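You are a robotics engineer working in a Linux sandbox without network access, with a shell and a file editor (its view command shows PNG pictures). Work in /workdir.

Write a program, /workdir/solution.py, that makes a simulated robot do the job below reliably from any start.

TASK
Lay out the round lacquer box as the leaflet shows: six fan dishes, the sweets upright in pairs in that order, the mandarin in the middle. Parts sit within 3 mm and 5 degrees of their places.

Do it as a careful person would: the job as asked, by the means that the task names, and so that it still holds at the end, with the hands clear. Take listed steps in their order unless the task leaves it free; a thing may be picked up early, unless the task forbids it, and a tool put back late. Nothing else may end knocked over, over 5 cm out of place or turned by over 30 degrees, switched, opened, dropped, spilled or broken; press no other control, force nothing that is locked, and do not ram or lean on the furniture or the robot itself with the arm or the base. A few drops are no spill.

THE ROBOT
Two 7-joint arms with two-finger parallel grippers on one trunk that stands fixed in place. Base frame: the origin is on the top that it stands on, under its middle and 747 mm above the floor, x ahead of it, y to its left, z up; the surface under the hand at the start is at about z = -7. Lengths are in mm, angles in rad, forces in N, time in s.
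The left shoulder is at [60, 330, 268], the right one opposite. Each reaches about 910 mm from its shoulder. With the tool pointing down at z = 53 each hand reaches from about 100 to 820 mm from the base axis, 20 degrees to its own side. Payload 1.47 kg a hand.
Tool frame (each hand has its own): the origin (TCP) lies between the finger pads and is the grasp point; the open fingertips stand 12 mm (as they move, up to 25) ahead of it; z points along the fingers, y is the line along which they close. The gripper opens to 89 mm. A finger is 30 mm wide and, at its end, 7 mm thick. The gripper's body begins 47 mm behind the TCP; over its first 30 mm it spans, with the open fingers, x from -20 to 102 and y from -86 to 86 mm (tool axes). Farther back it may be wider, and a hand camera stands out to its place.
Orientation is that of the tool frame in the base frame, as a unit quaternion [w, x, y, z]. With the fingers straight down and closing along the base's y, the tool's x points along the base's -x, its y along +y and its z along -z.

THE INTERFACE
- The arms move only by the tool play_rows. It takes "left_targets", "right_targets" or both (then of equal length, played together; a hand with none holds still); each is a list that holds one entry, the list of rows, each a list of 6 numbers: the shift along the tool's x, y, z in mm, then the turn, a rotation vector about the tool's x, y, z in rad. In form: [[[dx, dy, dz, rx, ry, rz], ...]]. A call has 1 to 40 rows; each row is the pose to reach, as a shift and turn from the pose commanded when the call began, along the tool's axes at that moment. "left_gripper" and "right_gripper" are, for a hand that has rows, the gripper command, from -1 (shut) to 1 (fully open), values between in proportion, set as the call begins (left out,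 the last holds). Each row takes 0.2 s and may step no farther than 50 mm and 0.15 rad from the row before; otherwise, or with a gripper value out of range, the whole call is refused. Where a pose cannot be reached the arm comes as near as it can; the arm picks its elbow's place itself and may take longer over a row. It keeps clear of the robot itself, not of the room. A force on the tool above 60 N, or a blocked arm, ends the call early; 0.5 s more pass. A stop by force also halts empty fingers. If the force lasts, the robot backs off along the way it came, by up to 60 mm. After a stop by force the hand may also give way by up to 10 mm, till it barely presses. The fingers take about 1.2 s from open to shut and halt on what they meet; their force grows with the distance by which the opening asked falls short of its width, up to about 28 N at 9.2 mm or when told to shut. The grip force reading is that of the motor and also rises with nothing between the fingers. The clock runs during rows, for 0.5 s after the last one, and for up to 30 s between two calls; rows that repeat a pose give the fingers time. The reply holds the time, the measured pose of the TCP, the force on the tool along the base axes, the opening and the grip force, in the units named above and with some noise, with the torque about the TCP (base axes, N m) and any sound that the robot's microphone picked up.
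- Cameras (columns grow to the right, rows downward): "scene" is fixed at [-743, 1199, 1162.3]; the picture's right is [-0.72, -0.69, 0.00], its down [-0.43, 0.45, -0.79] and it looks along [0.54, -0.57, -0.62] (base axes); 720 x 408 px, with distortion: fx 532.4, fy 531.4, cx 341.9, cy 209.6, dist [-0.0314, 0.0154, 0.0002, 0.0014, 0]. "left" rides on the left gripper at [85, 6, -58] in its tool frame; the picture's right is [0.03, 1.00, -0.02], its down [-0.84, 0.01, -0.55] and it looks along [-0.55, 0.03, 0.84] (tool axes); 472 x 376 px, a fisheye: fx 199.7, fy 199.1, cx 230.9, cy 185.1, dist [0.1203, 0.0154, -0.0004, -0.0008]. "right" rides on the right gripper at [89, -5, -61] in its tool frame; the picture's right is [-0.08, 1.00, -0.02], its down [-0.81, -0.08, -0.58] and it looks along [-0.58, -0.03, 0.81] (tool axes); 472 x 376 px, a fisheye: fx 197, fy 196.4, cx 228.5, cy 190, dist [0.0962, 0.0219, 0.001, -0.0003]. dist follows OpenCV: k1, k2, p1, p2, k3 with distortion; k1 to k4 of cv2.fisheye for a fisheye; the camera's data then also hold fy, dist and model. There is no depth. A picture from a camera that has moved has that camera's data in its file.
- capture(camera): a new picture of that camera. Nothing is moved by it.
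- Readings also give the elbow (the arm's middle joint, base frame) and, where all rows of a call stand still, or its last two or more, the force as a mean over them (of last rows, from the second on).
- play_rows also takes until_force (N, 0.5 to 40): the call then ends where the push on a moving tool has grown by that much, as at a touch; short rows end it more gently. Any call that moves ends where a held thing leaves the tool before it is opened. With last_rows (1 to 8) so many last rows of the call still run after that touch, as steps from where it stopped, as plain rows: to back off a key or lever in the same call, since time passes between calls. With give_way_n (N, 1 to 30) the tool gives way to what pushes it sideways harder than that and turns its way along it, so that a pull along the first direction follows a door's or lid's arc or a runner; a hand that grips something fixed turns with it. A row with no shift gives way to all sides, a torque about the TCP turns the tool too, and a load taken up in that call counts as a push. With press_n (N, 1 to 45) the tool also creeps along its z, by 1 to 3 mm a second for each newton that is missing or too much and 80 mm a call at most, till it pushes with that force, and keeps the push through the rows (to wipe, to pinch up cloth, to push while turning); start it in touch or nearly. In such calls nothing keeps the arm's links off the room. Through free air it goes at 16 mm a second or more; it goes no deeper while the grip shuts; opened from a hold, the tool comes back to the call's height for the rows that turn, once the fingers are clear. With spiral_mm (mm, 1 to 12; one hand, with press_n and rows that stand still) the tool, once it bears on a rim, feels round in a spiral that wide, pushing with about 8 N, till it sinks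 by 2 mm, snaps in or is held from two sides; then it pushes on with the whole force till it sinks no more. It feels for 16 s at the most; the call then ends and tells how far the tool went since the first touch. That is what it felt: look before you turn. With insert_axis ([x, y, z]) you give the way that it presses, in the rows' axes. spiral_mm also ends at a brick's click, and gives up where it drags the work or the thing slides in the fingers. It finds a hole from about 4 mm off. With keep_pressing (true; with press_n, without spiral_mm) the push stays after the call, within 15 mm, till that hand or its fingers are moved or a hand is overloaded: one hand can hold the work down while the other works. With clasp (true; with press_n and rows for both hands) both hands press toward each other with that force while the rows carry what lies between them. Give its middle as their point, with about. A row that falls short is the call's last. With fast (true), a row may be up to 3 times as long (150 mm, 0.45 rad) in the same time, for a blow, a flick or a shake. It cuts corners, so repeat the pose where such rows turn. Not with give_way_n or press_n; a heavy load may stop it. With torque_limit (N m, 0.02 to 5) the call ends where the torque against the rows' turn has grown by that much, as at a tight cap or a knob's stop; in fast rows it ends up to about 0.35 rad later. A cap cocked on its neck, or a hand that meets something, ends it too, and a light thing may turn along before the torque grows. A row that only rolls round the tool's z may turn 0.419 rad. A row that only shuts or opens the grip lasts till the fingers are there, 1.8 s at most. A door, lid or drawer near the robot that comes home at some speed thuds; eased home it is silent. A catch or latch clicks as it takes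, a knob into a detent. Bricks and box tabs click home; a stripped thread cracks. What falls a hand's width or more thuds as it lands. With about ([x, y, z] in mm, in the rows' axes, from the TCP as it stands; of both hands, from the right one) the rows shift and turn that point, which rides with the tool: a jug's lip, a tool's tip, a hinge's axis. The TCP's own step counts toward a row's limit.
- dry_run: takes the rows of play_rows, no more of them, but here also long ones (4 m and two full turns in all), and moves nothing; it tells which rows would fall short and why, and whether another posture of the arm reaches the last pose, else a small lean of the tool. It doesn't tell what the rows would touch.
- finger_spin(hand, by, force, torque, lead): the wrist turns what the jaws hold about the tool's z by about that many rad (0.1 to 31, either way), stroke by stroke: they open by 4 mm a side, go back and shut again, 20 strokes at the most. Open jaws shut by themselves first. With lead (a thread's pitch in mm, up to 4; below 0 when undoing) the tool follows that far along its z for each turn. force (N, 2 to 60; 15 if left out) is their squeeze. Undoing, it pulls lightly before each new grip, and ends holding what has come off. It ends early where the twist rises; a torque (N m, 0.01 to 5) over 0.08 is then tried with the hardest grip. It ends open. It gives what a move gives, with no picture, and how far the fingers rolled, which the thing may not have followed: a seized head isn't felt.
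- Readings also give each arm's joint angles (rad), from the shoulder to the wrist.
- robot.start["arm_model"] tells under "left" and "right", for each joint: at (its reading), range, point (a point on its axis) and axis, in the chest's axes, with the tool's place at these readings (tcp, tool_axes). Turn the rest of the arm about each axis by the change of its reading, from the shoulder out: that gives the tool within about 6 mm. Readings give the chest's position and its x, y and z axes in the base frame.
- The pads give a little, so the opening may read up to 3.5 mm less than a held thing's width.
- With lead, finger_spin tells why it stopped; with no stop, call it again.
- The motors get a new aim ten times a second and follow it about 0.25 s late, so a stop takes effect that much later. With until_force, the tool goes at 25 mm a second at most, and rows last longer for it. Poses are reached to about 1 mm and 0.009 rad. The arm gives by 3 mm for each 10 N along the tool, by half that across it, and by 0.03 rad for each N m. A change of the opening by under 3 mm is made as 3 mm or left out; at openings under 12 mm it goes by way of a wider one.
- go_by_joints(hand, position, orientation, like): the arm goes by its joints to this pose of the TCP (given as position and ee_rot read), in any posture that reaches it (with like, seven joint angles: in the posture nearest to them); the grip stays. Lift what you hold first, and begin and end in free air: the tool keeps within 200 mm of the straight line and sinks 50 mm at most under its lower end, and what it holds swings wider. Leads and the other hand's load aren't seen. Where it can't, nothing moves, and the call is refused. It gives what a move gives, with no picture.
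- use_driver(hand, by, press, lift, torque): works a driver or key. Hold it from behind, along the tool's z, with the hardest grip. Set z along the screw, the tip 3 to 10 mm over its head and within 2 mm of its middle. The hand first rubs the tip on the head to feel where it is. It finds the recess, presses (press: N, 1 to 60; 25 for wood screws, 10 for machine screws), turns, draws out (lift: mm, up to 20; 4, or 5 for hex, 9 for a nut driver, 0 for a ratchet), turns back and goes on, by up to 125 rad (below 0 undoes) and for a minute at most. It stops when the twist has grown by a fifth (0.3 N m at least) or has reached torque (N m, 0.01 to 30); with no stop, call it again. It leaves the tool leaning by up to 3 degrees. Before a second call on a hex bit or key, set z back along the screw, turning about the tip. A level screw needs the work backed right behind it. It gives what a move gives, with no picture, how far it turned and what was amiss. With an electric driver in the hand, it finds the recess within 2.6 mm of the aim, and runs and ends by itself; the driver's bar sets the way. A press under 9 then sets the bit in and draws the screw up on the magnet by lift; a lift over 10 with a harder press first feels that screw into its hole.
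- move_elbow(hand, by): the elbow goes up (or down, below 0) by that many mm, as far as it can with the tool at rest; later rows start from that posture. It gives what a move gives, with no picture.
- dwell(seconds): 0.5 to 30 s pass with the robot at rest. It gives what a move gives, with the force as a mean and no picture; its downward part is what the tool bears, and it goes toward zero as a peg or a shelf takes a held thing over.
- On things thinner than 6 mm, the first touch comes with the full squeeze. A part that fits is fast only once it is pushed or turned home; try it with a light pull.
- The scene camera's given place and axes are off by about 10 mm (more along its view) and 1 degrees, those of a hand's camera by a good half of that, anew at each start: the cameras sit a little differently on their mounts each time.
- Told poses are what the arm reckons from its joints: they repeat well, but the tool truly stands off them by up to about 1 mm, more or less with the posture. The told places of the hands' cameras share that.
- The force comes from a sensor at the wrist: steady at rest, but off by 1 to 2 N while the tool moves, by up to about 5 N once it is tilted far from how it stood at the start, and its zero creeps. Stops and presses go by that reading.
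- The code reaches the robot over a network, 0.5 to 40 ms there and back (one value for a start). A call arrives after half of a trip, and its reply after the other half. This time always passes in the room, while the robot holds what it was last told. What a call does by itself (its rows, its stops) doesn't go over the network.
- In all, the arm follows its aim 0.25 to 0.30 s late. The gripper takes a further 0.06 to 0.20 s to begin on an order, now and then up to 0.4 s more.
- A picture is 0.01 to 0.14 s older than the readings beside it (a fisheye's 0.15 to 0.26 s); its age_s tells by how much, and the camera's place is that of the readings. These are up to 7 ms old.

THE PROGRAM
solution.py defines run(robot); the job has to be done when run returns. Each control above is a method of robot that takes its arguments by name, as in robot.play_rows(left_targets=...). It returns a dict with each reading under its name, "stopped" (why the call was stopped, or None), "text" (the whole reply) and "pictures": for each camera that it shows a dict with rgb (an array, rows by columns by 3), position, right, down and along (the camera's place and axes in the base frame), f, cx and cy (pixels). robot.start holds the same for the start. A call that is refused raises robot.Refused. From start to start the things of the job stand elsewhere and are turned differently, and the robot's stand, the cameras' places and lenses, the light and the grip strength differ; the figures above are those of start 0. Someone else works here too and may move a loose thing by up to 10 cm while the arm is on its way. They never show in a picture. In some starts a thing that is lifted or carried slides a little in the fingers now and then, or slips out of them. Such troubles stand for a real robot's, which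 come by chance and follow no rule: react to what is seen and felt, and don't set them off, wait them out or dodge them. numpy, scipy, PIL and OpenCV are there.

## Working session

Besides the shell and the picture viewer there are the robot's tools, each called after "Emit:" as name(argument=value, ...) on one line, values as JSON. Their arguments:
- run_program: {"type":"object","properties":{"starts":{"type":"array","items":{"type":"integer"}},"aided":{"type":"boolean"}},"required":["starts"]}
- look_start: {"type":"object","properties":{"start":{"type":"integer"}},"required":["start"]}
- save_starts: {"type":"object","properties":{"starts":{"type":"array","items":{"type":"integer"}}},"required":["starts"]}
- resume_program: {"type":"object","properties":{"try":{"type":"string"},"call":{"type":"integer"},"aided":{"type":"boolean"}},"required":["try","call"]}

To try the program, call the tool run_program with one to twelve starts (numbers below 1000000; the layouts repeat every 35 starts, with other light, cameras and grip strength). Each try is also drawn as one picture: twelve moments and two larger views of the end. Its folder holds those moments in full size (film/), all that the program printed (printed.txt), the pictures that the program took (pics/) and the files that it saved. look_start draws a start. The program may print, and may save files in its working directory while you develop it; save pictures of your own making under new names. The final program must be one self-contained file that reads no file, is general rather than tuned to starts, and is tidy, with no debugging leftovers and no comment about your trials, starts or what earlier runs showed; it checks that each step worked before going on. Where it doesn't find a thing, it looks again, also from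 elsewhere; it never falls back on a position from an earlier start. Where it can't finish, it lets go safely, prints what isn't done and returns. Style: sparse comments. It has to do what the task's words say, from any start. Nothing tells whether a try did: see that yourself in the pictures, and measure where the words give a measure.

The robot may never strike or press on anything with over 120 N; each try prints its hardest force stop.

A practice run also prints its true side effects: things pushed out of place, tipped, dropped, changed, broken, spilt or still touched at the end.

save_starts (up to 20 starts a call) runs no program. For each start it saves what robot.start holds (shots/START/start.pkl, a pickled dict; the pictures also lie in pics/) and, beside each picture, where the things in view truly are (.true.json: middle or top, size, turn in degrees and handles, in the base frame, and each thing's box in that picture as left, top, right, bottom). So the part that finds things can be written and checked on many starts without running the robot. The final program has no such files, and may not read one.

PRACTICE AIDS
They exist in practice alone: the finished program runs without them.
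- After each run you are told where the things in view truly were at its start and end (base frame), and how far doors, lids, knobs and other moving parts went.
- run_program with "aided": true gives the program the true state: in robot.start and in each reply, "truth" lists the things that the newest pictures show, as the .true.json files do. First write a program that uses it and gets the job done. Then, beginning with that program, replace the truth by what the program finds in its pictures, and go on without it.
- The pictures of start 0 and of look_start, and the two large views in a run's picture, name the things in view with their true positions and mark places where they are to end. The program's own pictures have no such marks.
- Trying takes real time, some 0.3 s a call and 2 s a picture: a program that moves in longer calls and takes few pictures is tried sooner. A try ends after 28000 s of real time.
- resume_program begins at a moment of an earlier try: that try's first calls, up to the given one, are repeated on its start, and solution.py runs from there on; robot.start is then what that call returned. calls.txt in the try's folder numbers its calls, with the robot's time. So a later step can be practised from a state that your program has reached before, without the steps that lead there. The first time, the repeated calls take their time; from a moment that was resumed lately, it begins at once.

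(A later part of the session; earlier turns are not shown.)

```bash
cd /workdir && wc -l src/*.py dev/*.py && cat src/a_shapes.py src/b_view.py src/c_fit.py
```

```text
   244 src/a_shapes.py
    88 src/b_view.py
   166 src/c_fit.py
   220 src/d_find.py
   153 src/e_hand.py
   122 src/f_scene.py
   227 src/g_plan.py
   381 src/h_job.py
    45 dev/base0.py
    30 dev/cam.py
    53 dev/collect1.py
    22 dev/core0.py
    35 dev/dump.py
    76 dev/exp2.py
    25 dev/kin0.py
    19 dev/load.py
    13 dev/mont.py
    68 dev/off.py
    84 dev/rec.py
    30 dev/replay.py
    15 dev/stats.py
    21 dev/view.py
  2137 total
"""Lay out the lacquer box: six fan dishes, the sweets in pairs, the mandarin in the middle.

Lengths are in mm. Heights count from the table top, which each hand finds by touch.
A pose is (x, y, z, roll, tilt): roll is the tool's yaw against the line from the arm's base,
tilt leans the tool about the line on which the fingers close, camera side up.
"""
import re
from contextlib import suppress
from dataclasses import dataclass, replace
from functools import cached_property
from itertools import product

import cv2
import numpy as np
from scipy import ndimage, optimize
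from scipy.spatial.transform import Rotation

# Sizes for a box of radius 120; they are all scaled by the box as measured.
BOX_RADIUS, BOX_FLOOR, BOX_HEIGHT, DIVIDER_HEIGHT = 120.0, 8.0, 19.0, 16.0
RING_BEAD, RIM_BEAD, BEAD_HEIGHT = 47.7, 117.8, 19.7
DISH_INNER, DISH_OUTER, DISH_SIDE, DISH_WALL = 52.8, 111.5, 2.6, 3.8
DISH_MIDDLE, DISH_HEIGHT, DISH_FLOOR = 82.15, 22.3, 4.0
TRAY_FLOOR, TRAY_HEIGHT = 4.5, 13.0

# From the leaflet: one pair to a dish, anticlockwise from the dish on the right.
SWEETS = ("sesame ball", "green tea ball", "cocoa cookie", "rose coconut ball", "almond cookie", "taro swirl puff")
PAIR_RADIUS, PAIR_ANGLE = 85.0, np.radians(13)
PLACES = {"dish": [(cell,) for cell in range(6)],
          **{kind: [(cell, -1), (cell, 1)] for cell, kind in enumerate(SWEETS)},
          "mandarin": [()]}

# Against white: log(red / green), log(blue / green), log(green), and how far each may stray.
COLOURS = {
    "sesame ball": ((0.20, -0.72, -0.25), (0.08, 0.22, 0.35)),
    "green tea ball": ((-0.25, -0.58, -0.27), (0.08, 0.22, 0.35)),
    "cocoa cookie": ((0.55, -0.68, -1.25), (0.11, 0.35, 0.40)),
    "rose coconut ball": ((0.41, 0.16, -0.39), (0.10, 0.11, 0.35)),
    "almond cookie": ((0.05, -0.15, -0.03), (0.04, 0.06, 0.30)),
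    "taro swirl puff": ((0.27, 0.56, -0.71), (0.09, 0.13, 0.35)),
    "mandarin": ((0.50, -1.25, -0.15), (0.13, 0.45, 0.40)),
}

SIXTH = np.pi / 3
UP = np.array([0.0, 0.0, 1.0])


class Trouble(Exception):
    """A step did not work out."""


def unit(angle):
    angle = np.asarray(angle, float)
    return np.stack([np.cos(angle), np.sin(angle), np.zeros_like(angle)], -1)


def turned(points, angle):
    x, y, z = np.moveaxis(np.asarray(points, float), -1, 0)
    c, s = np.cos(angle), np.sin(angle)
    return np.stack(np.broadcast_arrays(c * x - s * y, s * x + c * y, z), -1)


def bearing(offset):
    return np.arctan2(offset[..., 1], offset[..., 0])


def span(offset):
    return np.hypot(offset[..., 0], offset[..., 1])


def wrapped(angle, period=2 * np.pi):
    return (angle + period / 2) % period - period / 2


def excess(value):
    return np.maximum(value, 0)


def normalised(vectors):
    return vectors / (np.linalg.norm(vectors, axis=-1, keepdims=True) + 1e-12)


def lattice(*axes):
    return np.stack(np.meshgrid(*axes, indexing="ij"), -1).astype(float)


CIRCLE = unit(np.linspace(0, 2 * np.pi, 72, endpoint=False))


@dataclass(frozen=True)
class Round:
    """Looks like a cylinder about the height `waist`, its edges rounded by `fillet`; is `width` wide in the grip."""
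    radius: float
    height: float
    waist: float
    fillet: float
    width: float
    grip_height: float
    squeeze: float


BALL = Round(16.0, 27.3, 11.3, 16.0, 30.0, 11.0, 6.5)
COOKIE = Round(15.3, 16.4, 8.2, 2.5, 32.0, 13.5, 7.0)
MANDARIN = Round(26.5, 47.0, 23.5, 23.5, 53.0, 22.0, 4.0)


def dish_distance(points):
    """Signed level distance from a dish's outer faces, for unscaled points in its own frame."""
    x, y = points[..., 0] + DISH_MIDDLE, np.abs(points[..., 1])
    radius = np.hypot(x, y)
    side = y * np.cos(SIXTH / 2) - x * np.sin(SIXTH / 2) + DISH_SIDE
    return np.maximum(np.maximum(radius - DISH_OUTER, DISH_INNER - radius), side)


def dish_rim():
    """Points along the middle of the top of a dish's walls, with their outward normals."""
    half = DISH_WALL / 2
    points, normals = [], []
    for radius, sign, count in ((DISH_OUTER - half, 1, 31), (DISH_INNER + half, -1, 14)):
        end = SIXTH / 2 - (DISH_SIDE + half + 3) / radius
        out = unit(np.linspace(-end, end, count))
        points.append(radius * out)
        normals.append(sign * out)
    for sign in (1, -1):
        out = unit(sign * (SIXTH / 2 + np.pi / 2))
        along = np.linspace(DISH_INNER + 5, DISH_OUTER - 5, 19)[:, None]
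        points.append(along * unit(sign * SIXTH / 2) - (DISH_SIDE + half) * out)
        normals.append(np.tile(out, (19, 1)))
    return np.concatenate(points) + [-DISH_MIDDLE, 0, DISH_HEIGHT], np.concatenate(normals)


RIM_POINTS, RIM_NORMALS = dish_rim()


@dataclass(eq=False)
class Thing:
    """A part of the set. `at` is the middle of its foot; a dish's `yaw` points at its long wall."""
    kind: str
    at: np.ndarray
    scale: float
    yaw: float = 0.0
    place: tuple = None
    belief: float = 1.0
    extent = 65.0

    @property
    def shape(self):
        return MANDARIN if self.kind == "mandarin" else COOKIE if "cookie" in self.kind else BALL

    def distance(self, points):
        local = turned(points - self.at, -self.yaw) / self.scale
        z = local[..., 2]
        if self.kind == "dish":
            level = dish_distance(local)
            cavity = np.minimum(-level - DISH_WALL, z - DISH_FLOOR)
            gap = np.maximum(np.maximum(level, z - DISH_HEIGHT), cavity)
        else:
            shape = self.shape
            gap = np.hypot(excess(span(local) - shape.radius + shape.fillet),
                           excess(z - shape.height + shape.fillet)) - shape.fillet
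        return self.scale * np.maximum(gap, -z)


@dataclass(eq=False)
class Box:
    """`at` is the middle of its foot; `yaw` points at the place of the first dish."""
    at: np.ndarray
    yaw: float
    scale: float
    extent = 130.0

    def place(self, key):
        """The part that belongs at a place: (cell,) is a dish, (cell, side) a sweet, () the mandarin."""
        if not key:
            return Thing("mandarin", self.at + self.scale * BOX_FLOOR * UP, self.scale, 0.0, key)
        yaw = self.yaw + key[0] * SIXTH
        if len(key) == 1:
            at = DISH_MIDDLE * unit(yaw) + BOX_FLOOR * UP
            return Thing("dish", self.at + self.scale * at, self.scale, yaw, key)
        yaw += key[1] * PAIR_ANGLE
        at = PAIR_RADIUS * unit(yaw) + (BOX_FLOOR + DISH_FLOOR) * UP
        return Thing(SWEETS[key[0]], self.at + self.scale * at, self.scale, yaw, key)

    def distance(self, points):
        local = (points - self.at) / self.scale
        walls = np.minimum(np.abs(span(local) - RING_BEAD), np.abs(span(local) - RIM_BEAD + 1)) - 3.3
        return self.scale * np.maximum(walls, local[..., 2] - BOX_HEIGHT)


@dataclass(eq=False)
class Tray:
    at: np.ndarray
    yaw: float
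    scale: float
    half_size: np.ndarray
    extent = 200.0

    def level_gap(self, points):
        return (np.abs(turned(points - self.at, -self.yaw)[..., :2]) - self.half_size).max(-1)

    def distance(self, points):
        return np.maximum(np.abs(self.level_gap(points) + 3.5) - 3.5, points[..., 2] - TRAY_HEIGHT * self.scale)


def nearest_gap(bodies, points, cap=30.0):
    gap = np.full(points.shape[:-1], cap)
    for body in bodies:
        near = span(points - body.at) < cap + body.extent
        gap[near] = np.minimum(gap[near], body.distance(points[near]))
    return gap


def stand_gap(points, side=0):
    """Distance from the arms' columns and foot plates, the mast, and the shoulder of the arm not on `side`."""
    x, y, z = np.moveaxis(points, -1, 0)
    column = np.hypot(x - 60, np.abs(y) - 330) - 62 - (y * side < 0) * np.clip(z - 130, 0, 48)
    plate = np.maximum(np.maximum(np.abs(x - 55) - 87, np.abs(np.abs(y) - 330) - 65), z - 10)
    return np.minimum(np.minimum(column, plate), np.hypot(x, y) - 52)


def tip_ahead(opening):
    """How far the fingertips stand ahead of the TCP; the fingers swing on 55 mm links."""
    return np.sqrt(55.0 ** 2 - (opening / 2 - 8.95) ** 2) - 30.0


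def gripper_parts(opening):
    """The gripper as convex clouds of points in the tool frame: both fingers, their links, the body."""
    tip, half = tip_ahead(opening), opening / 2
    pad = lattice(np.linspace(-15, 15, 9), [half, half + 6.8], tip - np.array([0, 3, 6, 9, 13, 18, 25, 40]))
    rib = lattice([-9, 0, 9], [half + 12], tip - np.array([12, 20, 30, 40]))
    joint = lattice([-17, 17], [half - 2, half + 22], [tip - 40])
    knuckle = lattice([-17, 17], [15, 62], [-65, -80])
    body = lattice([-20, 22], np.linspace(-55, 55, 7), [-47, -77])
    finger, link = (np.concatenate([a.reshape(-1, 3), b.reshape(-1, 3)]) for a, b in ((pad, rib), (joint, knuckle)))
    return [finger, finger * [1, -1, 1], link, link * [1, -1, 1], body.reshape(-1, 3)]


def hand_bulk(opening):
    """Points on all of the hand but its fingers, with the camera and the wrist."""
    knuckles = lattice([-20, 20], np.array([-1, 1]) * (62 + 0.27 * opening), [-47, -77])
    camera = lattice([45, 68, 102], [-25, 0, 25], [-47, -75])
    wrist = 52 * CIRCLE[::6] + np.array([-95, -150, -210, -270])[:, None, None] * UP
    return np.concatenate([part.reshape(-1, 3) for part in gripper_parts(opening)[2:] + [knuckles, camera, wrist]])


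def camera_place(picture):
    u, _, v = np.linalg.svd(np.array([picture["right"], picture["down"], picture["along"]], float).T)
    return np.array(picture["position"], float), u @ v


def chroma_of(rgb):
    """log(red / green), log(blue / green) and log(green) at each pixel."""
    level = np.log(cv2.GaussianBlur(rgb, (0, 0), 0.8) + 10)
    return np.dstack([level[..., 0] - level[..., 1], level[..., 2] - level[..., 1], level[..., 1]])


class View:
    """A picture from a hand's fisheye camera, with the camera's place corrected for its mount."""

    def __init__(self, picture, hand):
        self.hand, self.opening = hand, hand.opening
        self.rgb = picture["rgb"].astype(np.float32)
        self.focal = np.array([picture["f"], picture["fy"]])
        self.centre = np.array([picture["cx"], picture["cy"]])
        self.lens = np.r_[np.asarray(picture["dist"], float)[::-1], 1]
        self.told = camera_place(picture)
        self.correct(hand.mount_error)

    def correct(self, error):
        position, axes = self.told[0] - self.hand.table * UP, self.told[1]
        self.tool_axes = axes @ self.hand.mount[1].T
        self.tool = position - self.tool_axes @ self.hand.mount[0]
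        self.position = position + axes @ error[:3]
        self.axes = axes @ Rotation.from_rotvec(error[3:]).as_matrix()
        self.__dict__.pop("unhidden", None)

    def pixels(self, points):
        local = (points - self.position) @ self.axes
        across = span(local) + 1e-9
        angle = np.minimum(np.arctan2(across, local[..., 2]), 1.7)
        stretch = angle * np.polyval(self.lens, angle ** 2) / across
        return local[..., :2] * stretch[..., None] * self.focal + self.centre

    def sample(self, image, points):
        pixels = self.pixels(points).astype(np.float32)
        flat = np.resize(pixels, (pixels.size // 2048 + 1, 1024, 2))
        values = cv2.remap(image, flat, None, cv2.INTER_LINEAR).reshape(-1, *image.shape[2:])
        return values[:pixels.size // 2].reshape(pixels.shape[:-1] + image.shape[2:])

    def sees(self, points, past=()):
        """Whether points are in the picture, hidden neither by the gripper nor by the bodies `past`."""
        between_fingers = (np.abs((points - self.tool) @ self.tool_axes) < [60, self.opening / 2 - 0.5, 60]).all(-1)
        seen = (self.sample(self.unhidden, points) > 0.99) | between_fingers & (self.opening > 15)
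        if past:
            sight = points[:, None] + np.arange(3.0, 90, 3)[:, None] * normalised(self.position - points)[:, None]
            seen &= nearest_gap(past, sight, cap=2.0).min(1) > 0.8
        return seen

    def steepness(self, points):
        """Cosine of the angle between the vertical and the line of sight."""
        return normalised(self.position - points)[..., 2]

    def worth(self, at):
        """How good the view is of a small thing at this place."""
        return self.sees(at + 20 * CIRCLE[::6]).mean() * (self.steepness(at) / np.linalg.norm(self.position - at) * 300) ** 2

    @cached_property
    def unhidden(self):
        hidden = np.ones(self.rgb.shape[:2], np.uint8)
        cv2.circle(hidden, np.round(self.centre).astype(int), 228, 0, -1)
        for part in gripper_parts(self.opening):
            pixels = self.pixels(self.tool + part @ self.tool_axes.T)
            cv2.fillConvexPoly(hidden, cv2.convexHull(np.round(pixels).astype(np.int32)), 1)
        return 1 - cv2.dilate(hidden, np.ones((5, 5), np.uint8), borderValue=1).astype(np.float32)

    @cached_property
    def chroma(self):
        return chroma_of(self.rgb)

    @cached_property
    def plain_chroma(self):
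        """The chroma without light specks, such as seeds and sprinkles."""
        return chroma_of(cv2.morphologyEx(self.rgb, cv2.MORPH_OPEN, cv2.getStructuringElement(cv2.MORPH_ELLIPSE, (5, 5))))

    def colour(self, points):
        """The chroma at points, against that of the table's wood, which takes out the camera's cast."""
        return self.sample(self.chroma, points) - np.r_[self.hand.wood, 0].astype(np.float32)


def best_views(views, at, count=2):
    return sorted(views, key=lambda view: -view.worth(at))[:count]


STEP = 0.25
GOLD, BROWN, CREAM = np.array([[0.0, 1.0, -0.6], [-0.3, 1.0, -1.0], [0.8, 0.7, -0.9]])
DIVIDER_RADII = np.linspace(58, 106, 10)


def profiles(view, image, points, normals, length):
    """The image along each normal."""
    steps = np.arange(-round(length / STEP), round(length / STEP) + 1) * STEP
    line = points[:, None] + steps[:, None] * normals[:, None]
    return ndimage.gaussian_filter1d(view.sample(image, line), 1.5, axis=1)


def peaks(response):
    index = response[:, 1:-1].argmax(1) + 1
    before, top, after = (response[np.arange(len(response)), index + k] for k in (-1, 0, 1))
    shift = np.clip((before - after) / (2 * np.minimum(before + after - 2 * top, -1e-6)), -1, 1)
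    return (index + shift - response.shape[1] // 2) * STEP, np.where(top >= np.maximum(before, after), top, 0)


def line_tracer(tints, flank=3.0):
    """Finds where a thin line crosses each normal that is stronger in its tint than both its sides."""
    def trace(view, points, normals, reach):
        colours = profiles(view, view.rgb, points, normals, reach + flank)
        level, k = (colours * np.reshape(tints, (-1, 1, 3))).sum(2), round(flank / STEP)
        left, middle, right = level[:, :-2 * k], level[:, k:-k], level[:, 2 * k:]
        shift, strength = peaks(middle - (left + right) / 4 - np.maximum(left, right) / 2)
        return shift, True, strength > 3
    return trace


def trace_edge(view, points, normals, reach, flank=2.5):
    """Finds where round a closed outline a thing's own colour has given way to that of its background."""
    colours = profiles(view, view.plain_chroma, points, normals, reach + flank)
    seen = view.sees(points + np.linspace(-1, 1, 5)[:, None, None] * (reach + flank) * normals).all(0)
    k, weights = round(flank / STEP), seen[:, None, None] + 1e-6
    colours, weights = (ndimage.gaussian_filter1d(a, 2, axis=0, mode="wrap") for a in (colours * weights, weights))
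    colours = colours / weights * [1, 1, 0.2]
    colours -= colours[:, -k:].mean(1, keepdims=True)
    change = colours[:, :k].mean(1, keepdims=True)
    own = (colours * change).sum(2) / ((change ** 2).sum(2) + 1e-9)
    return np.clip((own - 0.35) / 0.3, -0.5, 0.5).sum(1) * STEP, seen, np.linalg.norm(change[:, 0], axis=1) > 0.03


def fit_outline(views, outline, trace, start, spread, reaches, past=()):
    """Fit `outline(values, view)` to what `trace` finds across it, in ever narrower bands.

    Returns the values and the share of the points in view that agree with them.
    """
    values, spread = np.array(start, float), np.array(spread, float)
    for reach in reaches:
        marks, in_view = [], 0
        for view in views:
            points, normals, tangents = outline(values, view)
            shift, seen, found = trace(view, points, normals, reach)
            seen = seen & view.sees(points, past)
            planes = normalised(np.cross(points + shift[:, None] * normals - view.position, tangents))
            marks.append((seen & found, planes[seen & found] @ view.axes))
            in_view += seen.sum()

        def misses(trial):
            parts = []
            for view, (used, planes) in zip(views, marks):
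                rays = normalised(outline(trial, view)[0][used] - view.position) @ view.axes
                parts.append(view.focal[0] * (rays * planes).sum(1))
            return np.concatenate(parts + [0.5 * (trial - start) / spread])

        result = optimize.least_squares(misses, values, loss="cauchy", f_scale=0.25 * reach, x_scale=spread,
                                        ftol=1e-5, max_nfev=25)
        values = result.x
    pixel = np.mean([np.linalg.norm(outline(values, view)[0].mean(0) - view.position) / view.focal[0] for view in views])
    agree = np.abs(result.fun[:-len(values)]) < max(1.0, 0.8 / pixel)
    return values, agree.sum() / max(in_view, len(points) / 4)


def box_lines(box, dishes=()):
    """The beads, dividers and dish rims of the box, unscaled in its own frame: points, normals, tints."""
    lines = [(radius * CIRCLE + BEAD_HEIGHT * UP, CIRCLE, GOLD) for radius in (RING_BEAD, RIM_BEAD)]
    filled = [dish.place[0] for dish in dishes]
    for cell in range(6):
        if cell not in filled and (cell + 1) % 6 not in filled:
            out = np.tile(unit((cell + 0.5) * SIXTH), (len(DIVIDER_RADII), 1))
            lines.append((DIVIDER_RADII[:, None] * out + (BOX_FLOOR + DIVIDER_HEIGHT) / 2 * UP, np.cross(UP, out), BROWN))
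    for dish in dishes:
        at, yaw = turned(dish.at - box.at, -box.yaw) / box.scale, dish.yaw - box.yaw
        lines.append((at + turned(RIM_POINTS[::2], yaw), turned(RIM_NORMALS[::2], yaw), CREAM))
    return [np.concatenate([np.broadcast_to(line[k], line[0].shape) for line in lines]) for k in range(3)]


def posed_lines(points, normals, at, yaw, scale):
    normals = turned(normals, yaw)
    return at + scale * turned(points, yaw), normals, np.cross(UP, normals)


def box_yaw(views, box, dishes=()):
    """The turn, within a sixth, at which the box's lines stand out most."""
    points, normals, tints = box_lines(box, dishes)
    yaws, votes = box.yaw + np.radians(np.arange(-30, 30, 1.5)), []
    for yaw in yaws:
        line, across, _ = posed_lines(points, normals, box.at, yaw, box.scale)
        votes.append(0)
        for view in views:
            left, middle, right = ((view.sample(view.rgb, line + k * across) * tints).sum(1) for k in (-4, 0, 4))
            votes[-1] += (np.clip(middle - np.maximum(left, right), 0, 15) * view.sees(line)).sum()
    return yaws[np.argmax(votes)]


def fit_mount(views, error, box, height_spread, reaches):
    """Fit the error of the camera's mount together with the empty box, seen with the wrist rolled."""
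    points, normals, tints = box_lines(box)

    def outline(values, view):
        view.correct(values[:6])
        return posed_lines(points, normals, values[6:9], *values[9:])

    start = np.r_[error, box.at, box.yaw, box.scale]
    spread = np.r_[[6.0] * 3, [0.01] * 3, 10, 10, height_spread, 0.1, 0.05]
    values, share = fit_outline(views, outline, line_tracer(tints), start, spread, reaches)
    for view in views:
        view.correct(values[:6])
    return values[:6], Box(values[6:9], *values[9:]), share


def fit_box(views, box, dishes, past, reaches=(3, 2)):
    points, normals, tints = box_lines(box, dishes)

    def outline(values, view):
        return posed_lines(points, normals, values[:3], values[3], box.scale)

    values, share = fit_outline(views, outline, line_tracer(tints), np.r_[box.at, box.yaw], [3, 3, 0.3, 0.02], reaches, past)
    return Box(values[:3], values[3], box.scale), share


def fit_dish(views, dish, past=(), reaches=(6, 3.5, 2.5), height_spread=0.02):
    """The dish as fitted to the bright top of its walls."""
    def outline(values, view):
        return posed_lines(RIM_POINTS, RIM_NORMALS, values[:3], values[3], dish.scale)

    start, spread = np.r_[dish.at, dish.yaw], [8, 8, height_spread, 0.15]
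    values, share = fit_outline(views, outline, line_tracer(CREAM), start, spread, reaches, past)
    return replace(dish, at=values[:3], yaw=values[3]), share


def silhouette(thing, view):
    """The outline of a round thing as a view sees it, relative to the thing's foot."""
    shape = thing.shape
    towards = view.position - thing.at - thing.scale * shape.waist * UP
    lean = thing.scale * shape.radius / np.linalg.norm(towards)
    across = normalised(np.cross(towards, view.axes[:, 1]))
    ring = CIRCLE[:, :2] @ [across, normalised(np.cross(towards, across))]
    normals = np.sqrt(1 - lean ** 2) * ring + lean * normalised(towards)
    points = shape.fillet * normals + (shape.radius - shape.fillet) * normalised(normals * [1, 1, 0])
    points[:, 2] += shape.waist + (shape.height - shape.waist - shape.fillet) * np.sign(normals[:, 2])
    return thing.scale * points, normals, np.cross(towards, normals)


def fit_round(views, thing, past=(), reaches=(5, 3, 2.5), spread=(8, 8, 0.02)):
    shapes = {view: silhouette(thing, view) for view in views}

    def outline(values, view):
        points, normals, tangents = shapes[view]
        return values[:3] + points + values[3] * normals, normals, tangents

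    values, share = fit_outline(views, outline, trace_edge, np.r_[thing.at, 0], np.r_[spread, 0.3], reaches, past)
    return replace(thing, at=values[:3]), share
```

```bash
cd /workdir && cat src/d_find.py src/e_hand.py src/f_scene.py
```

```text
CELL = 4.0
TABLE_LOW, TABLE_HIGH = np.array([-100.0, -1100.0]), np.array([800.0, 900.0])


def level_grid(height, low=TABLE_LOW, high=TABLE_HIGH, step=CELL):
    return lattice(np.arange(low[0], high[0], step), np.arange(low[1], high[1], step), [height])[:, :, 0]


def on_map(table_map, points):
    cells = np.moveaxis((points[..., :2] - TABLE_LOW) / CELL, -1, 0)
    return ndimage.map_coordinates(table_map, cells.reshape(2, -1), order=1).reshape(cells.shape[1:])


def blur(image, sigma):
    return cv2.GaussianBlur(image.astype(np.float32), (0, 0), sigma)


def patch(reach):
    steps = np.arange(-reach, reach + 1)
    return lattice(steps, steps, [0])[:, :, 0]


def mean_over(image, weights):
    return cv2.filter2D(image.astype(np.float32), -1, (weights / weights.sum()).astype(np.float32))


def summits(score, apart, least):
    """The cells at which a score peaks, best first."""
    tops = cv2.dilate(score, (span(patch(apart)) <= apart).astype(np.uint8))
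    return sorted(map(tuple, np.argwhere((score == tops) & (score > least))), key=lambda cell: -score[cell])


def find_box(views, scale=1.0):
    """Where the table shows a red rim with a red middle, or None."""
    grid = level_grid(0.7 * BOX_HEIGHT)
    red = weight = 0
    for view in views:
        trust = view.sees(grid) * view.steepness(grid) ** 6
        red, weight = red + trust * (view.sample(view.chroma, grid)[..., 0] > 0.7), weight + trust
    red, radius = red / (weight + 0.003), span(patch(40)) * CELL / scale
    score = mean_over(red, radius < 42) + mean_over(red, abs(radius - 113) < 5) - 2 * mean_over(red, abs(radius - 135) < 9)
    cells = summits(score, 30, 0.6)
    return grid[cells[0]] * [1, 1, 0] if cells else None


def wood_chroma(views, box):
    around = box.at + np.array([140, 160, 180, 200])[:, None, None] * box.scale * CIRCLE
    seen = np.concatenate([view.sample(view.chroma, around)[view.sees(around)] for view in views])[:, :2]
    stray = span(seen - np.median(seen, 0))
    return np.median(seen[stray <= np.median(stray)], 0)


def unlike_wood(difference):
    """Wood in the shade is darker and more yellow, which counts for little."""
    paler, pinker, lighter = np.moveaxis(turned(difference, -2.05), -1, 0)
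    return np.hypot(np.maximum(paler, -paler / 3), pinker) + 0.2 * excess(lighter - 0.1) + excess(-0.6 - lighter)


def against_wood(view, grid):
    """The picture laid flat: its colour less that of the wood nearby, and how far to trust it."""
    trust = view.sees(grid) * excess(view.steepness(grid)) ** 6
    colour = view.colour(grid)
    coarse = blur(colour, 1)[::2, ::2]
    wood = coarse * [0, 0, 1]
    for _ in range(10):
        bare = ndimage.binary_erosion((trust[::2, ::2] > 0.002) & (unlike_wood(coarse - wood) < 0.065))[..., None]
        wood = blur(coarse * bare, 10) / (blur(bare, 10)[..., None] + [0.002, 0.002, 1e-5])
        wood = (blur(coarse * bare, 3) + 0.03 * wood) / (blur(bare, 3)[..., None] + 0.03)
    return colour - cv2.resize(wood, colour.shape[1::-1]), trust


def wood_seen(views, grid):
    """Where each view shows wood, and where they do on the whole."""
    differences, trusts = zip(*(against_wood(view, grid) for view in views))
    woods = unlike_wood(np.array(differences)) < 0.11
    return woods, ((woods * trusts).sum(0) + 6e-5) / (sum(trusts) + 1e-4)


def largest_patch(mask):
    patches, _ = ndimage.label(ndimage.binary_opening(mask, span(patch(2)) <= 2))
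    return patches == np.bincount(patches[patches > 0], minlength=2).argmax()


def find_tray(views, box):
    """The largest patch near the box that has wood along four square sides, or None."""
    grid = level_grid(TRAY_HEIGHT * box.scale)
    wood = wood_seen(views, grid)[1]
    wood[(span(grid - box.at) < BOX_RADIUS * box.scale + 4) | (stand_gap(grid * [1, 1, 0]) < 6)] = 0.6
    depth = CELL * ndimage.distance_transform_edt(~largest_patch(wood > 0.5))
    steps, best = np.arange(40.0, 230), (1.6, None)
    for cell in summits(blur(depth, 5) * (depth < 135) * (span(grid - box.at) < 550), 25, 55):
        for yaw in np.radians(np.arange(-45, 45, 0.75)):
            lines = turned(lattice(steps, np.arange(-72, 73, 6), [0])[:, :, 0], yaw + np.pi / 2 * np.arange(4)[:, None, None])
            shares = on_map(wood, grid[cell] + lines).mean(2)
            edges = shares[:, 6:] - np.maximum.accumulate(shares, 1)[:, :-6]
            if edges.max(1).sum() > best[0] and edges.max(1).min() > 0.15:
                ahead, behind = steps[edges.argmax(1) + 3].reshape(2, 2)
                at = grid[cell] * [1, 1, 0] + turned(np.r_[ahead - behind, 0] / 2, yaw)
                best = edges.max(1).sum(), Tray(at, yaw, box.scale, (ahead + behind) / 2)
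    return best[1]


def height_limit(ground):
    """How high things can be that hide the table: wide ones are boards that lean back, the others are small."""
    row = np.arange(len(ground))[:, None]
    front, back = np.maximum.accumulate(ground * row), np.logical_or.accumulate(ground[::-1])[::-1]
    hidden = ~ground & (front > 0)
    board = ndimage.binary_dilation(ndimage.binary_opening(hidden, np.ones((1, 50))), iterations=12, mask=hidden)
    radius = CELL * ndimage.maximum_filter(ndimage.distance_transform_edt(hidden & back), 13)
    return np.where(board, 12 + 1.9 * CELL * (row - front), np.clip(4.5 * radius - 10, 0, 115) * hidden)


class Room:
    """Distances from whatever else stands about. Space is free where a view sees table or set through it."""
    STEP, TOP = 8.0, 296.0

    def __init__(self, views, covered):
        table = level_grid(0)
        (woods, wood), covered = wood_seen(views, table), covered(table, 12)
        ground = largest_patch((wood > 0.5) | covered)
        grid = level_grid(0, step=self.STEP)[:, :, None] + np.arange(0, self.TOP, self.STEP)[:, None] * UP
        taken = grid[..., 2] < on_map(height_limit(ground), grid)
        for view, wood in zip(views, woods):
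            bare = (wood & ground | covered) & view.sees(table)
            behind = view.position + (grid - view.position) * view.position[2] / (view.position[2] - grid[..., 2:])
            taken &= on_map(bare.astype(np.float32), behind) < 0.8
        self.field = self.STEP * (ndimage.distance_transform_edt(~taken) - ndimage.distance_transform_edt(taken))

    def gap(self, points):
        cells = (points - np.r_[TABLE_LOW, 0]).reshape(-1, 3).T / self.STEP
        gap = ndimage.map_coordinates(self.field, cells, order=1, mode="nearest").reshape(points.shape[:-1])
        return np.maximum(gap, points[..., 2] - self.TOP)


def find_dishes(views, scale, covered, wanted):
    """Fan-shaped white patches with wood or known things all round them, where `wanted` holds; best first."""
    grid = level_grid(0.6 * DISH_HEIGHT * scale)
    colours, trusts = map(np.array, zip(*(against_wood(view, grid) for view in views)))
    whites = np.clip((colours[..., 1] - colours[..., 0]) / 0.16, 0, 1) * (colours[..., 0] < 0.1)
    maps = np.array([np.where(colours[..., 2] > -0.45, whites, 0.2), np.clip(unlike_wood(colours) / 0.1 - 0.3, 0, 1)])
    white, other = ((maps * trusts ** 1.5).sum(1) + 1e-4) / ((trusts ** 1.5).sum(0) + 3e-4) * ~covered(grid)
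    yaws, scores = np.radians(np.arange(0, 360, 6)), []
    for yaw in yaws:
        distance = dish_distance(turned(patch(24) * CELL / scale, -yaw))
        scores.append(mean_over(white, np.clip(-distance - 1, 0, 4)) - mean_over(other, np.clip(distance, 0, 4) * excess(26 - distance)))
    scores, dishes = np.dstack(scores), []
    for cell in summits(scores.max(2) * wanted(grid), 12, 0.4)[:8]:
        near = tuple(slice(max(index - 5, 0), index + 6) for index in cell)
        by_yaw, fits = scores[near].max((0, 1)), []
        for k in np.flatnonzero((by_yaw == ndimage.maximum_filter(by_yaw, 7, mode="wrap")) & (by_yaw > by_yaw.max() - 0.1)):
            guess = Thing("dish", grid[near].reshape(-1, 3)[scores[near][..., k].argmax()] * [1, 1, 0], scale, yaws[k])
            dish, share = fit_dish(best_views(views, guess.at), guess, reaches=(9, 6, 4, 3))
            fits.append(replace(dish if share > 0.3 else guess, belief=by_yaw[k] + 0.3 * share))
        dishes.append(max(fits, key=lambda dish: dish.belief))
    return sorted(dishes, key=lambda dish: -dish.belief)


def round_spots(views, shape, scale, low, high, wanted):
    """Places at which something of this shape's size stands out all round, best first."""
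    grid = level_grid(scale * (shape.waist + 2), low, high, scale * shape.radius / 6)
    total = weight = 0
    for view in views:
        flat = blur(view.colour(grid) * [1, 1, 0.5], 1)
        sides = []
        for out in CIRCLE[::6, :2]:
            inner, outer = (np.roll(flat, np.round(k * out).astype(int), (0, 1)) for k in (3.6, 8))
            sides.append(np.linalg.norm(inner - outer, axis=-1))
        trust = ndimage.minimum_filter(view.sees(grid), 11) * view.steepness(grid) ** 6
        total, weight = total + trust * np.sort(sides, 0)[1:5].mean(0), weight + trust
    score = blur(total / (weight + 0.01), 1) * wanted(grid).astype(np.float32)
    return [grid[cell] * [1, 1, 0] for cell in summits(score, 9, 0.035)[:40]]


def colours_of(views, thing):
    """The colour of a round thing and that of its background."""
    own, behind, weights = [], [], []
    for view in views:
        points, normals, _ = silhouette(thing, view)
        middle = thing.at + points.mean(0)
        inside = middle + np.array([0.2, 0.45, 0.65])[:, None, None] * (points - points.mean(0))
        inside, around = inside[view.sees(inside)], thing.at + points + 7 * normals
        around = view.colour(around[view.sees(around)]) if view.sees(around).sum() > 5 else None
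        if len(inside) > 40 and around is not None:
            own.append(view.colour(inside).mean(0))
            behind.append(np.median(around[around[:, 2] >= np.median(around[:, 2])], 0))
            weights.append(view.worth(middle) + 1e-6)
    if not weights:
        return np.full((2, 3), 9.0)
    return np.average([own, behind], 1, weights)


def colour_misfit(views, thing, white):
    """How far, in tolerances, a thing's colour is from that of its kind."""
    own, behind = colours_of(views, thing)
    reference = behind if span(behind[:2] - white) < 0.1 else np.r_[white, behind[2] + 0.15]
    mean, stray = COLOURS[thing.kind]
    return np.linalg.norm((own - reference - mean) / stray)


def find_rounds(views, kinds, scale, around, reach, floor, wanted):
    """For each spot that may be one of these kinds: the thing of each kind as it fits there."""
    shapes = {Thing(kind, around, scale).shape: kind for kind in kinds}
    found = []
    for spot in round_spots(views, next(iter(shapes)), scale, around[:2] - reach, around[:2] + reach, wanted):
        fits = {shape: fit_round(best_views(views, spot), Thing(kind, spot + floor(spot) * UP, scale))
                for shape, kind in shapes.items()}
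        if max(share for _, share in fits.values()) > 0.68:
            fits = [fits[Thing(kind, spot, scale).shape] for kind in kinds]
            found.append([replace(thing, kind=kind, belief=share) for kind, (thing, share) in zip(kinds, fits)])
    return found


def name_rounds(views, found, white):
    """Share the kinds out among the spots, by colour and outline."""
    if not found:
        return []
    costs = np.array([[colour_misfit(best_views(views, thing.at), thing, white) + 4 * (1 - thing.belief)
                       for thing in fits] for fits in found])
    pairs = zip(*optimize.linear_sum_assignment(np.minimum(costs, 5)))
    return [found[spot][kind] for spot, kind in pairs if costs[spot, kind] < 5]


SHOULDER = np.array([60.0, 330.0, 268.0])
FULLY_OPEN = 88.7
HIGH = 330.0


def tool_axes(yaw, tilt):
    yaw, tilt = np.broadcast_arrays(yaw, tilt)
    out, c, s = unit(yaw), np.cos(tilt)[..., None], np.sin(tilt)[..., None]
    return np.stack([s * UP - c * out, np.cross(UP, out), -s * out - c * UP], -1)


def raised(poses, by):
    return poses + np.asarray(by, float)[..., None] * [0, 0, 1, 0, 0]


def at_height(poses, height):
    return raised(poses, height - poses[..., 2])


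class Hand:
    """One arm. Rows count from the pose last commanded, so that pose is tracked as `aim`."""

    def __init__(self, robot, name):
        self.robot, self.name = robot, name
        self.side = 1 if name == "left" else -1
        self.base = SHOULDER * [1, self.side, 0]
        self.table, self.wood, self.mount_error = -5.0, np.zeros(2), np.zeros(6)
        self.read(robot.start)
        self.aim, self.aim_axes = self.position, self.axes
        position, axes = camera_place(robot.start["pictures"][name])
        self.mount = self.axes.T @ (position - self.position), self.axes.T @ axes
        self.rest = self.overhead(1.1, 400)

    def read(self, reply):
        self.position, self.force, self.joints, turn = (
            np.array(reply[f"{self.name}_{key}"], float) for key in ("position", "force", "joint angles", "ee_rot"))
        self.axes = Rotation.from_quat(np.roll(turn, -1)).as_matrix()
        self.opening = reply[f"{self.name}_width"]
        self.grips = reply[f"{self.name}_finger_force"] > 0.6 and self.opening > 1.5
        return reply["stopped"]

    @property
    def pose(self):
        wrist = np.pi + self.side * self.joints[6]
        roll = wrist + wrapped(bearing(self.aim_axes[:, 1]) - np.pi / 2 - bearing(self.aim - self.base) - wrist)
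        return np.r_[self.aim - self.table * UP, roll, np.arctan2(self.aim_axes[2, 0], -self.aim_axes[2, 2])]

    def yaw(self, poses):
        return bearing(poses[..., :3] - self.base) + poses[..., 3]

    def frame(self, poses):
        return tool_axes(self.yaw(poses), poses[..., 4])

    def carried(self, poses, points):
        """Where points of the tool frame are at each pose."""
        return poses[..., None, :3] + points @ np.swapaxes(self.frame(poses), -1, -2)

    def poses(self, places, yaws, tilt):
        rolls = (yaws - bearing(places - self.base)) % (2 * np.pi)
        return np.concatenate([places, np.stack(np.broadcast_arrays(rolls, tilt), -1)], -1)

    def to_polar(self, poses):
        offset = poses[..., :3] - self.base
        return np.concatenate([np.stack([span(offset), bearing(offset)], -1), poses[..., 2:]], -1)

    def from_polar(self, polar):
        return np.concatenate([(self.base + polar[..., :1] * unit(polar[..., 1]))[..., :2], polar[..., 2:]], -1)

    def overhead(self, outward, radius):
        return self.from_polar(np.array([radius, self.side * outward, HIGH, np.pi, 0.25]))

    def between(self, start, end, shares):
        """Poses on the way from start to end, which bends round the arm's base."""
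        start, end = self.to_polar(start)[..., None, :], self.to_polar(end)[..., None, :]
        return self.from_polar(start + np.reshape(shares, (-1, 1)) * (end - start))

    def effort(self, start, end, step=45.0):
        """How many rows the way takes at full speed."""
        start, end = self.to_polar(start), self.to_polar(end)
        out, round_, up, roll, tilt = np.moveaxis(end - start, -1, 0)
        length = np.sqrt(out ** 2 + (round_ * np.maximum(start[..., 0], end[..., 0])) ** 2 + up ** 2)
        return np.maximum(length / step, np.hypot(round_ + roll, tilt) / 0.13)

    def strain(self, poses):
        """A cost that grows as the arm folds up, stretches out or runs out of roll."""
        wrist = poses[..., :3] - 247 * self.frame(poses)[..., 2] - self.base - SHOULDER * UP
        return ((excess(215 - span(wrist)) / 20) ** 2 + (excess(np.linalg.norm(wrist, axis=-1) - 675) / 20) ** 2
                + (excess(np.abs(poses[..., 3] - np.pi) - 2.85) / 0.07) ** 2)

    def targets(self, poses):
        shifts = (poses[:, :3] + self.table * UP - self.aim) @ self.aim_axes
        turns = Rotation.from_matrix(self.aim_axes.T @ self.frame(poses)).as_rotvec()
        return {f"{self.name}_targets": [np.c_[shifts, turns].tolist()]}

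    def out_of_reach(self, path):
        """The first pose on a path that the arm would not reach, or None."""
        legs = [(a, b, self.effort(a, b)) for a, b in zip([self.pose] + path, path) if self.effort(a, b) > 0.01]
        stride = max(4.0, sum(effort for _, _, effort in legs) / (40 - len(legs)))
        poses = [self.between(a, b, np.linspace(0, 1, int(effort / stride) + 2)[1:]) for a, b, effort in legs]
        poses = np.concatenate(poses or [[self.pose]])
        short = re.search(r"fall short: row (\d+)", self.robot.dry_run(**self.targets(poses))["text"])
        return poses[int(short[1]) - 1] if short else None

    def move(self, goal, step=45.0, **guard):
        """Ease over to a pose. Returns why the arm did not get there, or None."""
        effort = self.effort(self.pose, goal, step)
        if effort > 22:
            return self.move(self.between(self.pose, goal, 0.5)[0], step, **guard) or self.move(goal, step, **guard)
        rows = np.arange(int(effort) + 3) + 0.5
        speeds = np.minimum(2, np.minimum(rows, rows[::-1]))
        poses = self.between(self.pose, goal, np.r_[np.cumsum(speeds) / speeds.sum(), 1])
        reply = self.robot.play_rows(**self.targets(poses), **guard)
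        stopped = self.read(reply)
        self.aim, self.aim_axes = goal[:3] + self.table * UP, self.frame(goal)
        miss, twist = self.position - self.aim, Rotation.from_matrix(self.aim_axes.T @ self.axes).as_rotvec()
        if not stopped and np.linalg.norm(np.r_[miss, 100 * twist]) > (2.5 if "out of reach" in reply["text"] else 12):
            stopped = "the arm fell short"
        trust = 1.0 if stopped else 0.4 if step <= 15 else 0.15
        self.aim, self.aim_axes = self.aim + trust * miss, self.aim_axes @ Rotation.from_rotvec(trust * twist).as_matrix()
        return stopped

    def follow(self, path, step=45.0):
        for start, goal in zip([self.pose] + path, path):
            stopped = self.effort(start, goal, 15.0) > 0.02 and self.move(goal, step)
            if stopped:
                raise Trouble(stopped)

    def lower(self, goal, step, force=3.0):
        """Feel the way straight down to a pose. Returns how far above it the hand was stopped twice."""
        touch = np.inf
        while self.move(goal, step, until_force=force):
            self.aim, self.aim_axes = np.r_[goal[:2], self.position[2]], self.frame(goal)
            if touch - self.position[2] < 1:
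                break
            touch = self.position[2]
        return self.position[2] - self.table - goal[2]

    def open_to(self, opening):
        command = float(np.clip(2 * opening / FULLY_OPEN - 1, -1, 1))
        self.read(self.robot.play_rows(**{f"{self.name}_targets": [[[0.0] * 6] * 2], f"{self.name}_gripper": command}))

    def straighten(self):
        """Bring the elbow back over the line from the shoulder to the hand."""
        pose = self.to_polar(self.pose)
        like = [-self.side * pose[1], -0.4, 0.0, 2.2, 0.0, 1.2, self.side * (pose[3] - np.pi)]
        turn = np.roll(Rotation.from_matrix(self.aim_axes).as_quat(), 1)
        self.read(self.robot.go_by_joints(hand=self.name, position=self.aim.tolist(), orientation=turn.tolist(),
                                          like=np.array(like).tolist()))

    def look(self):
        return View(self.robot.capture(camera=self.name)["pictures"][self.name], self)


class Scene:
    """What is known of the table: the box, the parts of the set, and the room around them."""

    def __init__(self):
        self.box = self.room = self.tray = None
        self.white = np.array([-0.15, 0.2])
        self.things = []

    def placed(self, key):
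        return next((thing for thing in self.things if thing.place == key), None)

    def loose(self, kind):
        return [thing for thing in self.things if thing.kind == kind and thing.place is None]

    def dishes_in_box(self):
        return [thing for thing in self.things if thing.kind == "dish" and thing.place is not None]

    def unseen(self, kinds):
        """One entry for each part of these kinds whose whereabouts are not known."""
        known = [thing.kind for thing in self.things]
        return [kind for kind in kinds for _ in range(len(PLACES[kind]) - known.count(kind))]

    def parts(self, near, without=None, reach=190):
        return [thing for thing in self.things if thing is not without and span(thing.at - near) < reach]

    def bodies(self, near, without=None, reach=190):
        return [body for body in (self.box, self.tray) if body] + self.parts(near, without, reach)

    def tray_gap(self, points):
        return self.tray.level_gap(points) if self.tray else np.full(points.shape[:-1], 999.0)

    def set_gap(self, points, without=None):
        """Level distance from the box and the parts."""
        gap = span(points - self.box.at) - BOX_RADIUS * self.box.scale
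        for thing in self.things:
            if thing is not without:
                gap = np.minimum(gap, thing.distance(points * [1, 1, 0] + (thing.at[2] + 2) * UP))
        return gap

    def covered(self, points, margin=0.0):
        return np.min([self.set_gap(points), self.tray_gap(points), stand_gap(points * [1, 1, 0])], 0) < margin

    def floor(self, at):
        """The height at which a round thing stands at this place."""
        height = TRAY_FLOOR if self.tray_gap(at) < 0 else 0.0
        if span(at - self.box.at) < BOX_RADIUS * self.box.scale:
            height = BOX_FLOOR + DISH_FLOOR * (span(at - self.box.at) > DISH_INNER * self.box.scale)
        return height * self.box.scale

    def target(self, key):
        """A part in its place. A sweet's place lies halfway between what the box and its dish say."""
        target = self.box.place(key)
        dish = self.placed(key[:1]) if len(key) == 2 else None
        if dish:
            cell = self.box.place(key[:1])
            by_dish = dish.at + turned(target.at - cell.at, dish.yaw - cell.yaw)
            target.at[:2] = (target.at + by_dish)[:2] / 2
        return target

    def move_box(self, box):
        for thing in self.things:
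            if span(thing.at - self.box.at) < BOX_RADIUS * box.scale:
                thing.at = box.at + turned(thing.at - self.box.at, box.yaw - self.box.yaw)
                thing.yaw += box.yaw - self.box.yaw
        self.box = box

    def track_box(self, views, held=()):
        """Fit the box anew; False if it is not about where it was."""
        box, share = fit_box(views, self.box, self.dishes_in_box(), self.parts(self.box.at) + list(held))
        if share > 0.55:
            self.move_box(box)
        return share > 0.55

    def locate_box(self, views):
        """Fit the box, also if it has been moved; its cells keep their numbers."""
        at = find_box(views, self.box.scale)
        if at is not None and span(at - self.box.at) < 8 and self.track_box(views):
            return True
        self.move_box(replace(self.box, at=self.box.at if at is None else at))
        self.move_box(fit_box(views, self.box, self.dishes_in_box(), (), (10, 6, 4))[0])
        self.move_box(replace(self.box, yaw=box_yaw(views, self.box, self.dishes_in_box())))
        return self.track_box(views)

    def track(self, views, thing):
        """Fit a part anew; False if it is not about where it was."""
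        past = self.bodies(thing.at, thing, 130)
        if thing.kind == "dish":
            fitted, share = fit_dish(views, thing, past, (3, 2) if thing.place else (8, 5, 3, 2.5))
            found = share > 0.65
        else:
            fitted, share = fit_round(views, thing, past)
            found = share > 0.5 and colour_misfit(views, fitted, self.white) < 5
        if found:
            thing.at, thing.yaw = fitted.at, fitted.yaw
        return found

    def detect(self, views, kind, around, reach):
        """Forget the loose parts like `kind` around a place, and find them there afresh."""
        kinds, scale = SWEETS if kind in SWEETS else (kind,), self.box.scale
        self.things = [thing for thing in self.things
                       if thing.place is not None or thing.kind not in kinds or span(thing.at - around) > reach]
        kept = [thing.at for thing in self.things if kind == "dish" or thing.kind != "dish"]

        def wanted(points):
            apart = np.min([span(points - at) for at in kept] + [stand_gap(points + 20 * UP) + 15], 0)
            return (span(points - around) < reach + 10) & (apart > 22) & (self.room.gap(points + 140 * UP) > 0)

        missing = self.unseen(kinds)
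        if not missing:
            return
        if kind == "dish":
            found = find_dishes(views, scale, self.covered, wanted)[:len(missing)]
        else:
            spots = find_rounds(views, missing, scale, around, reach + 40, self.floor, wanted)
            if len(missing) > 6 and len(spots) > 6:
                self.white = np.median([colours_of(views, fits[0])[1, :2] for fits in spots[:10]], 0)
            found = name_rounds(views, spots, self.white)
        for thing in found:
            self.things.append(thing)
            thing.place = next((key for key in PLACES[thing.kind] if span(self.target(key).at - thing.at) < 8), None)
```

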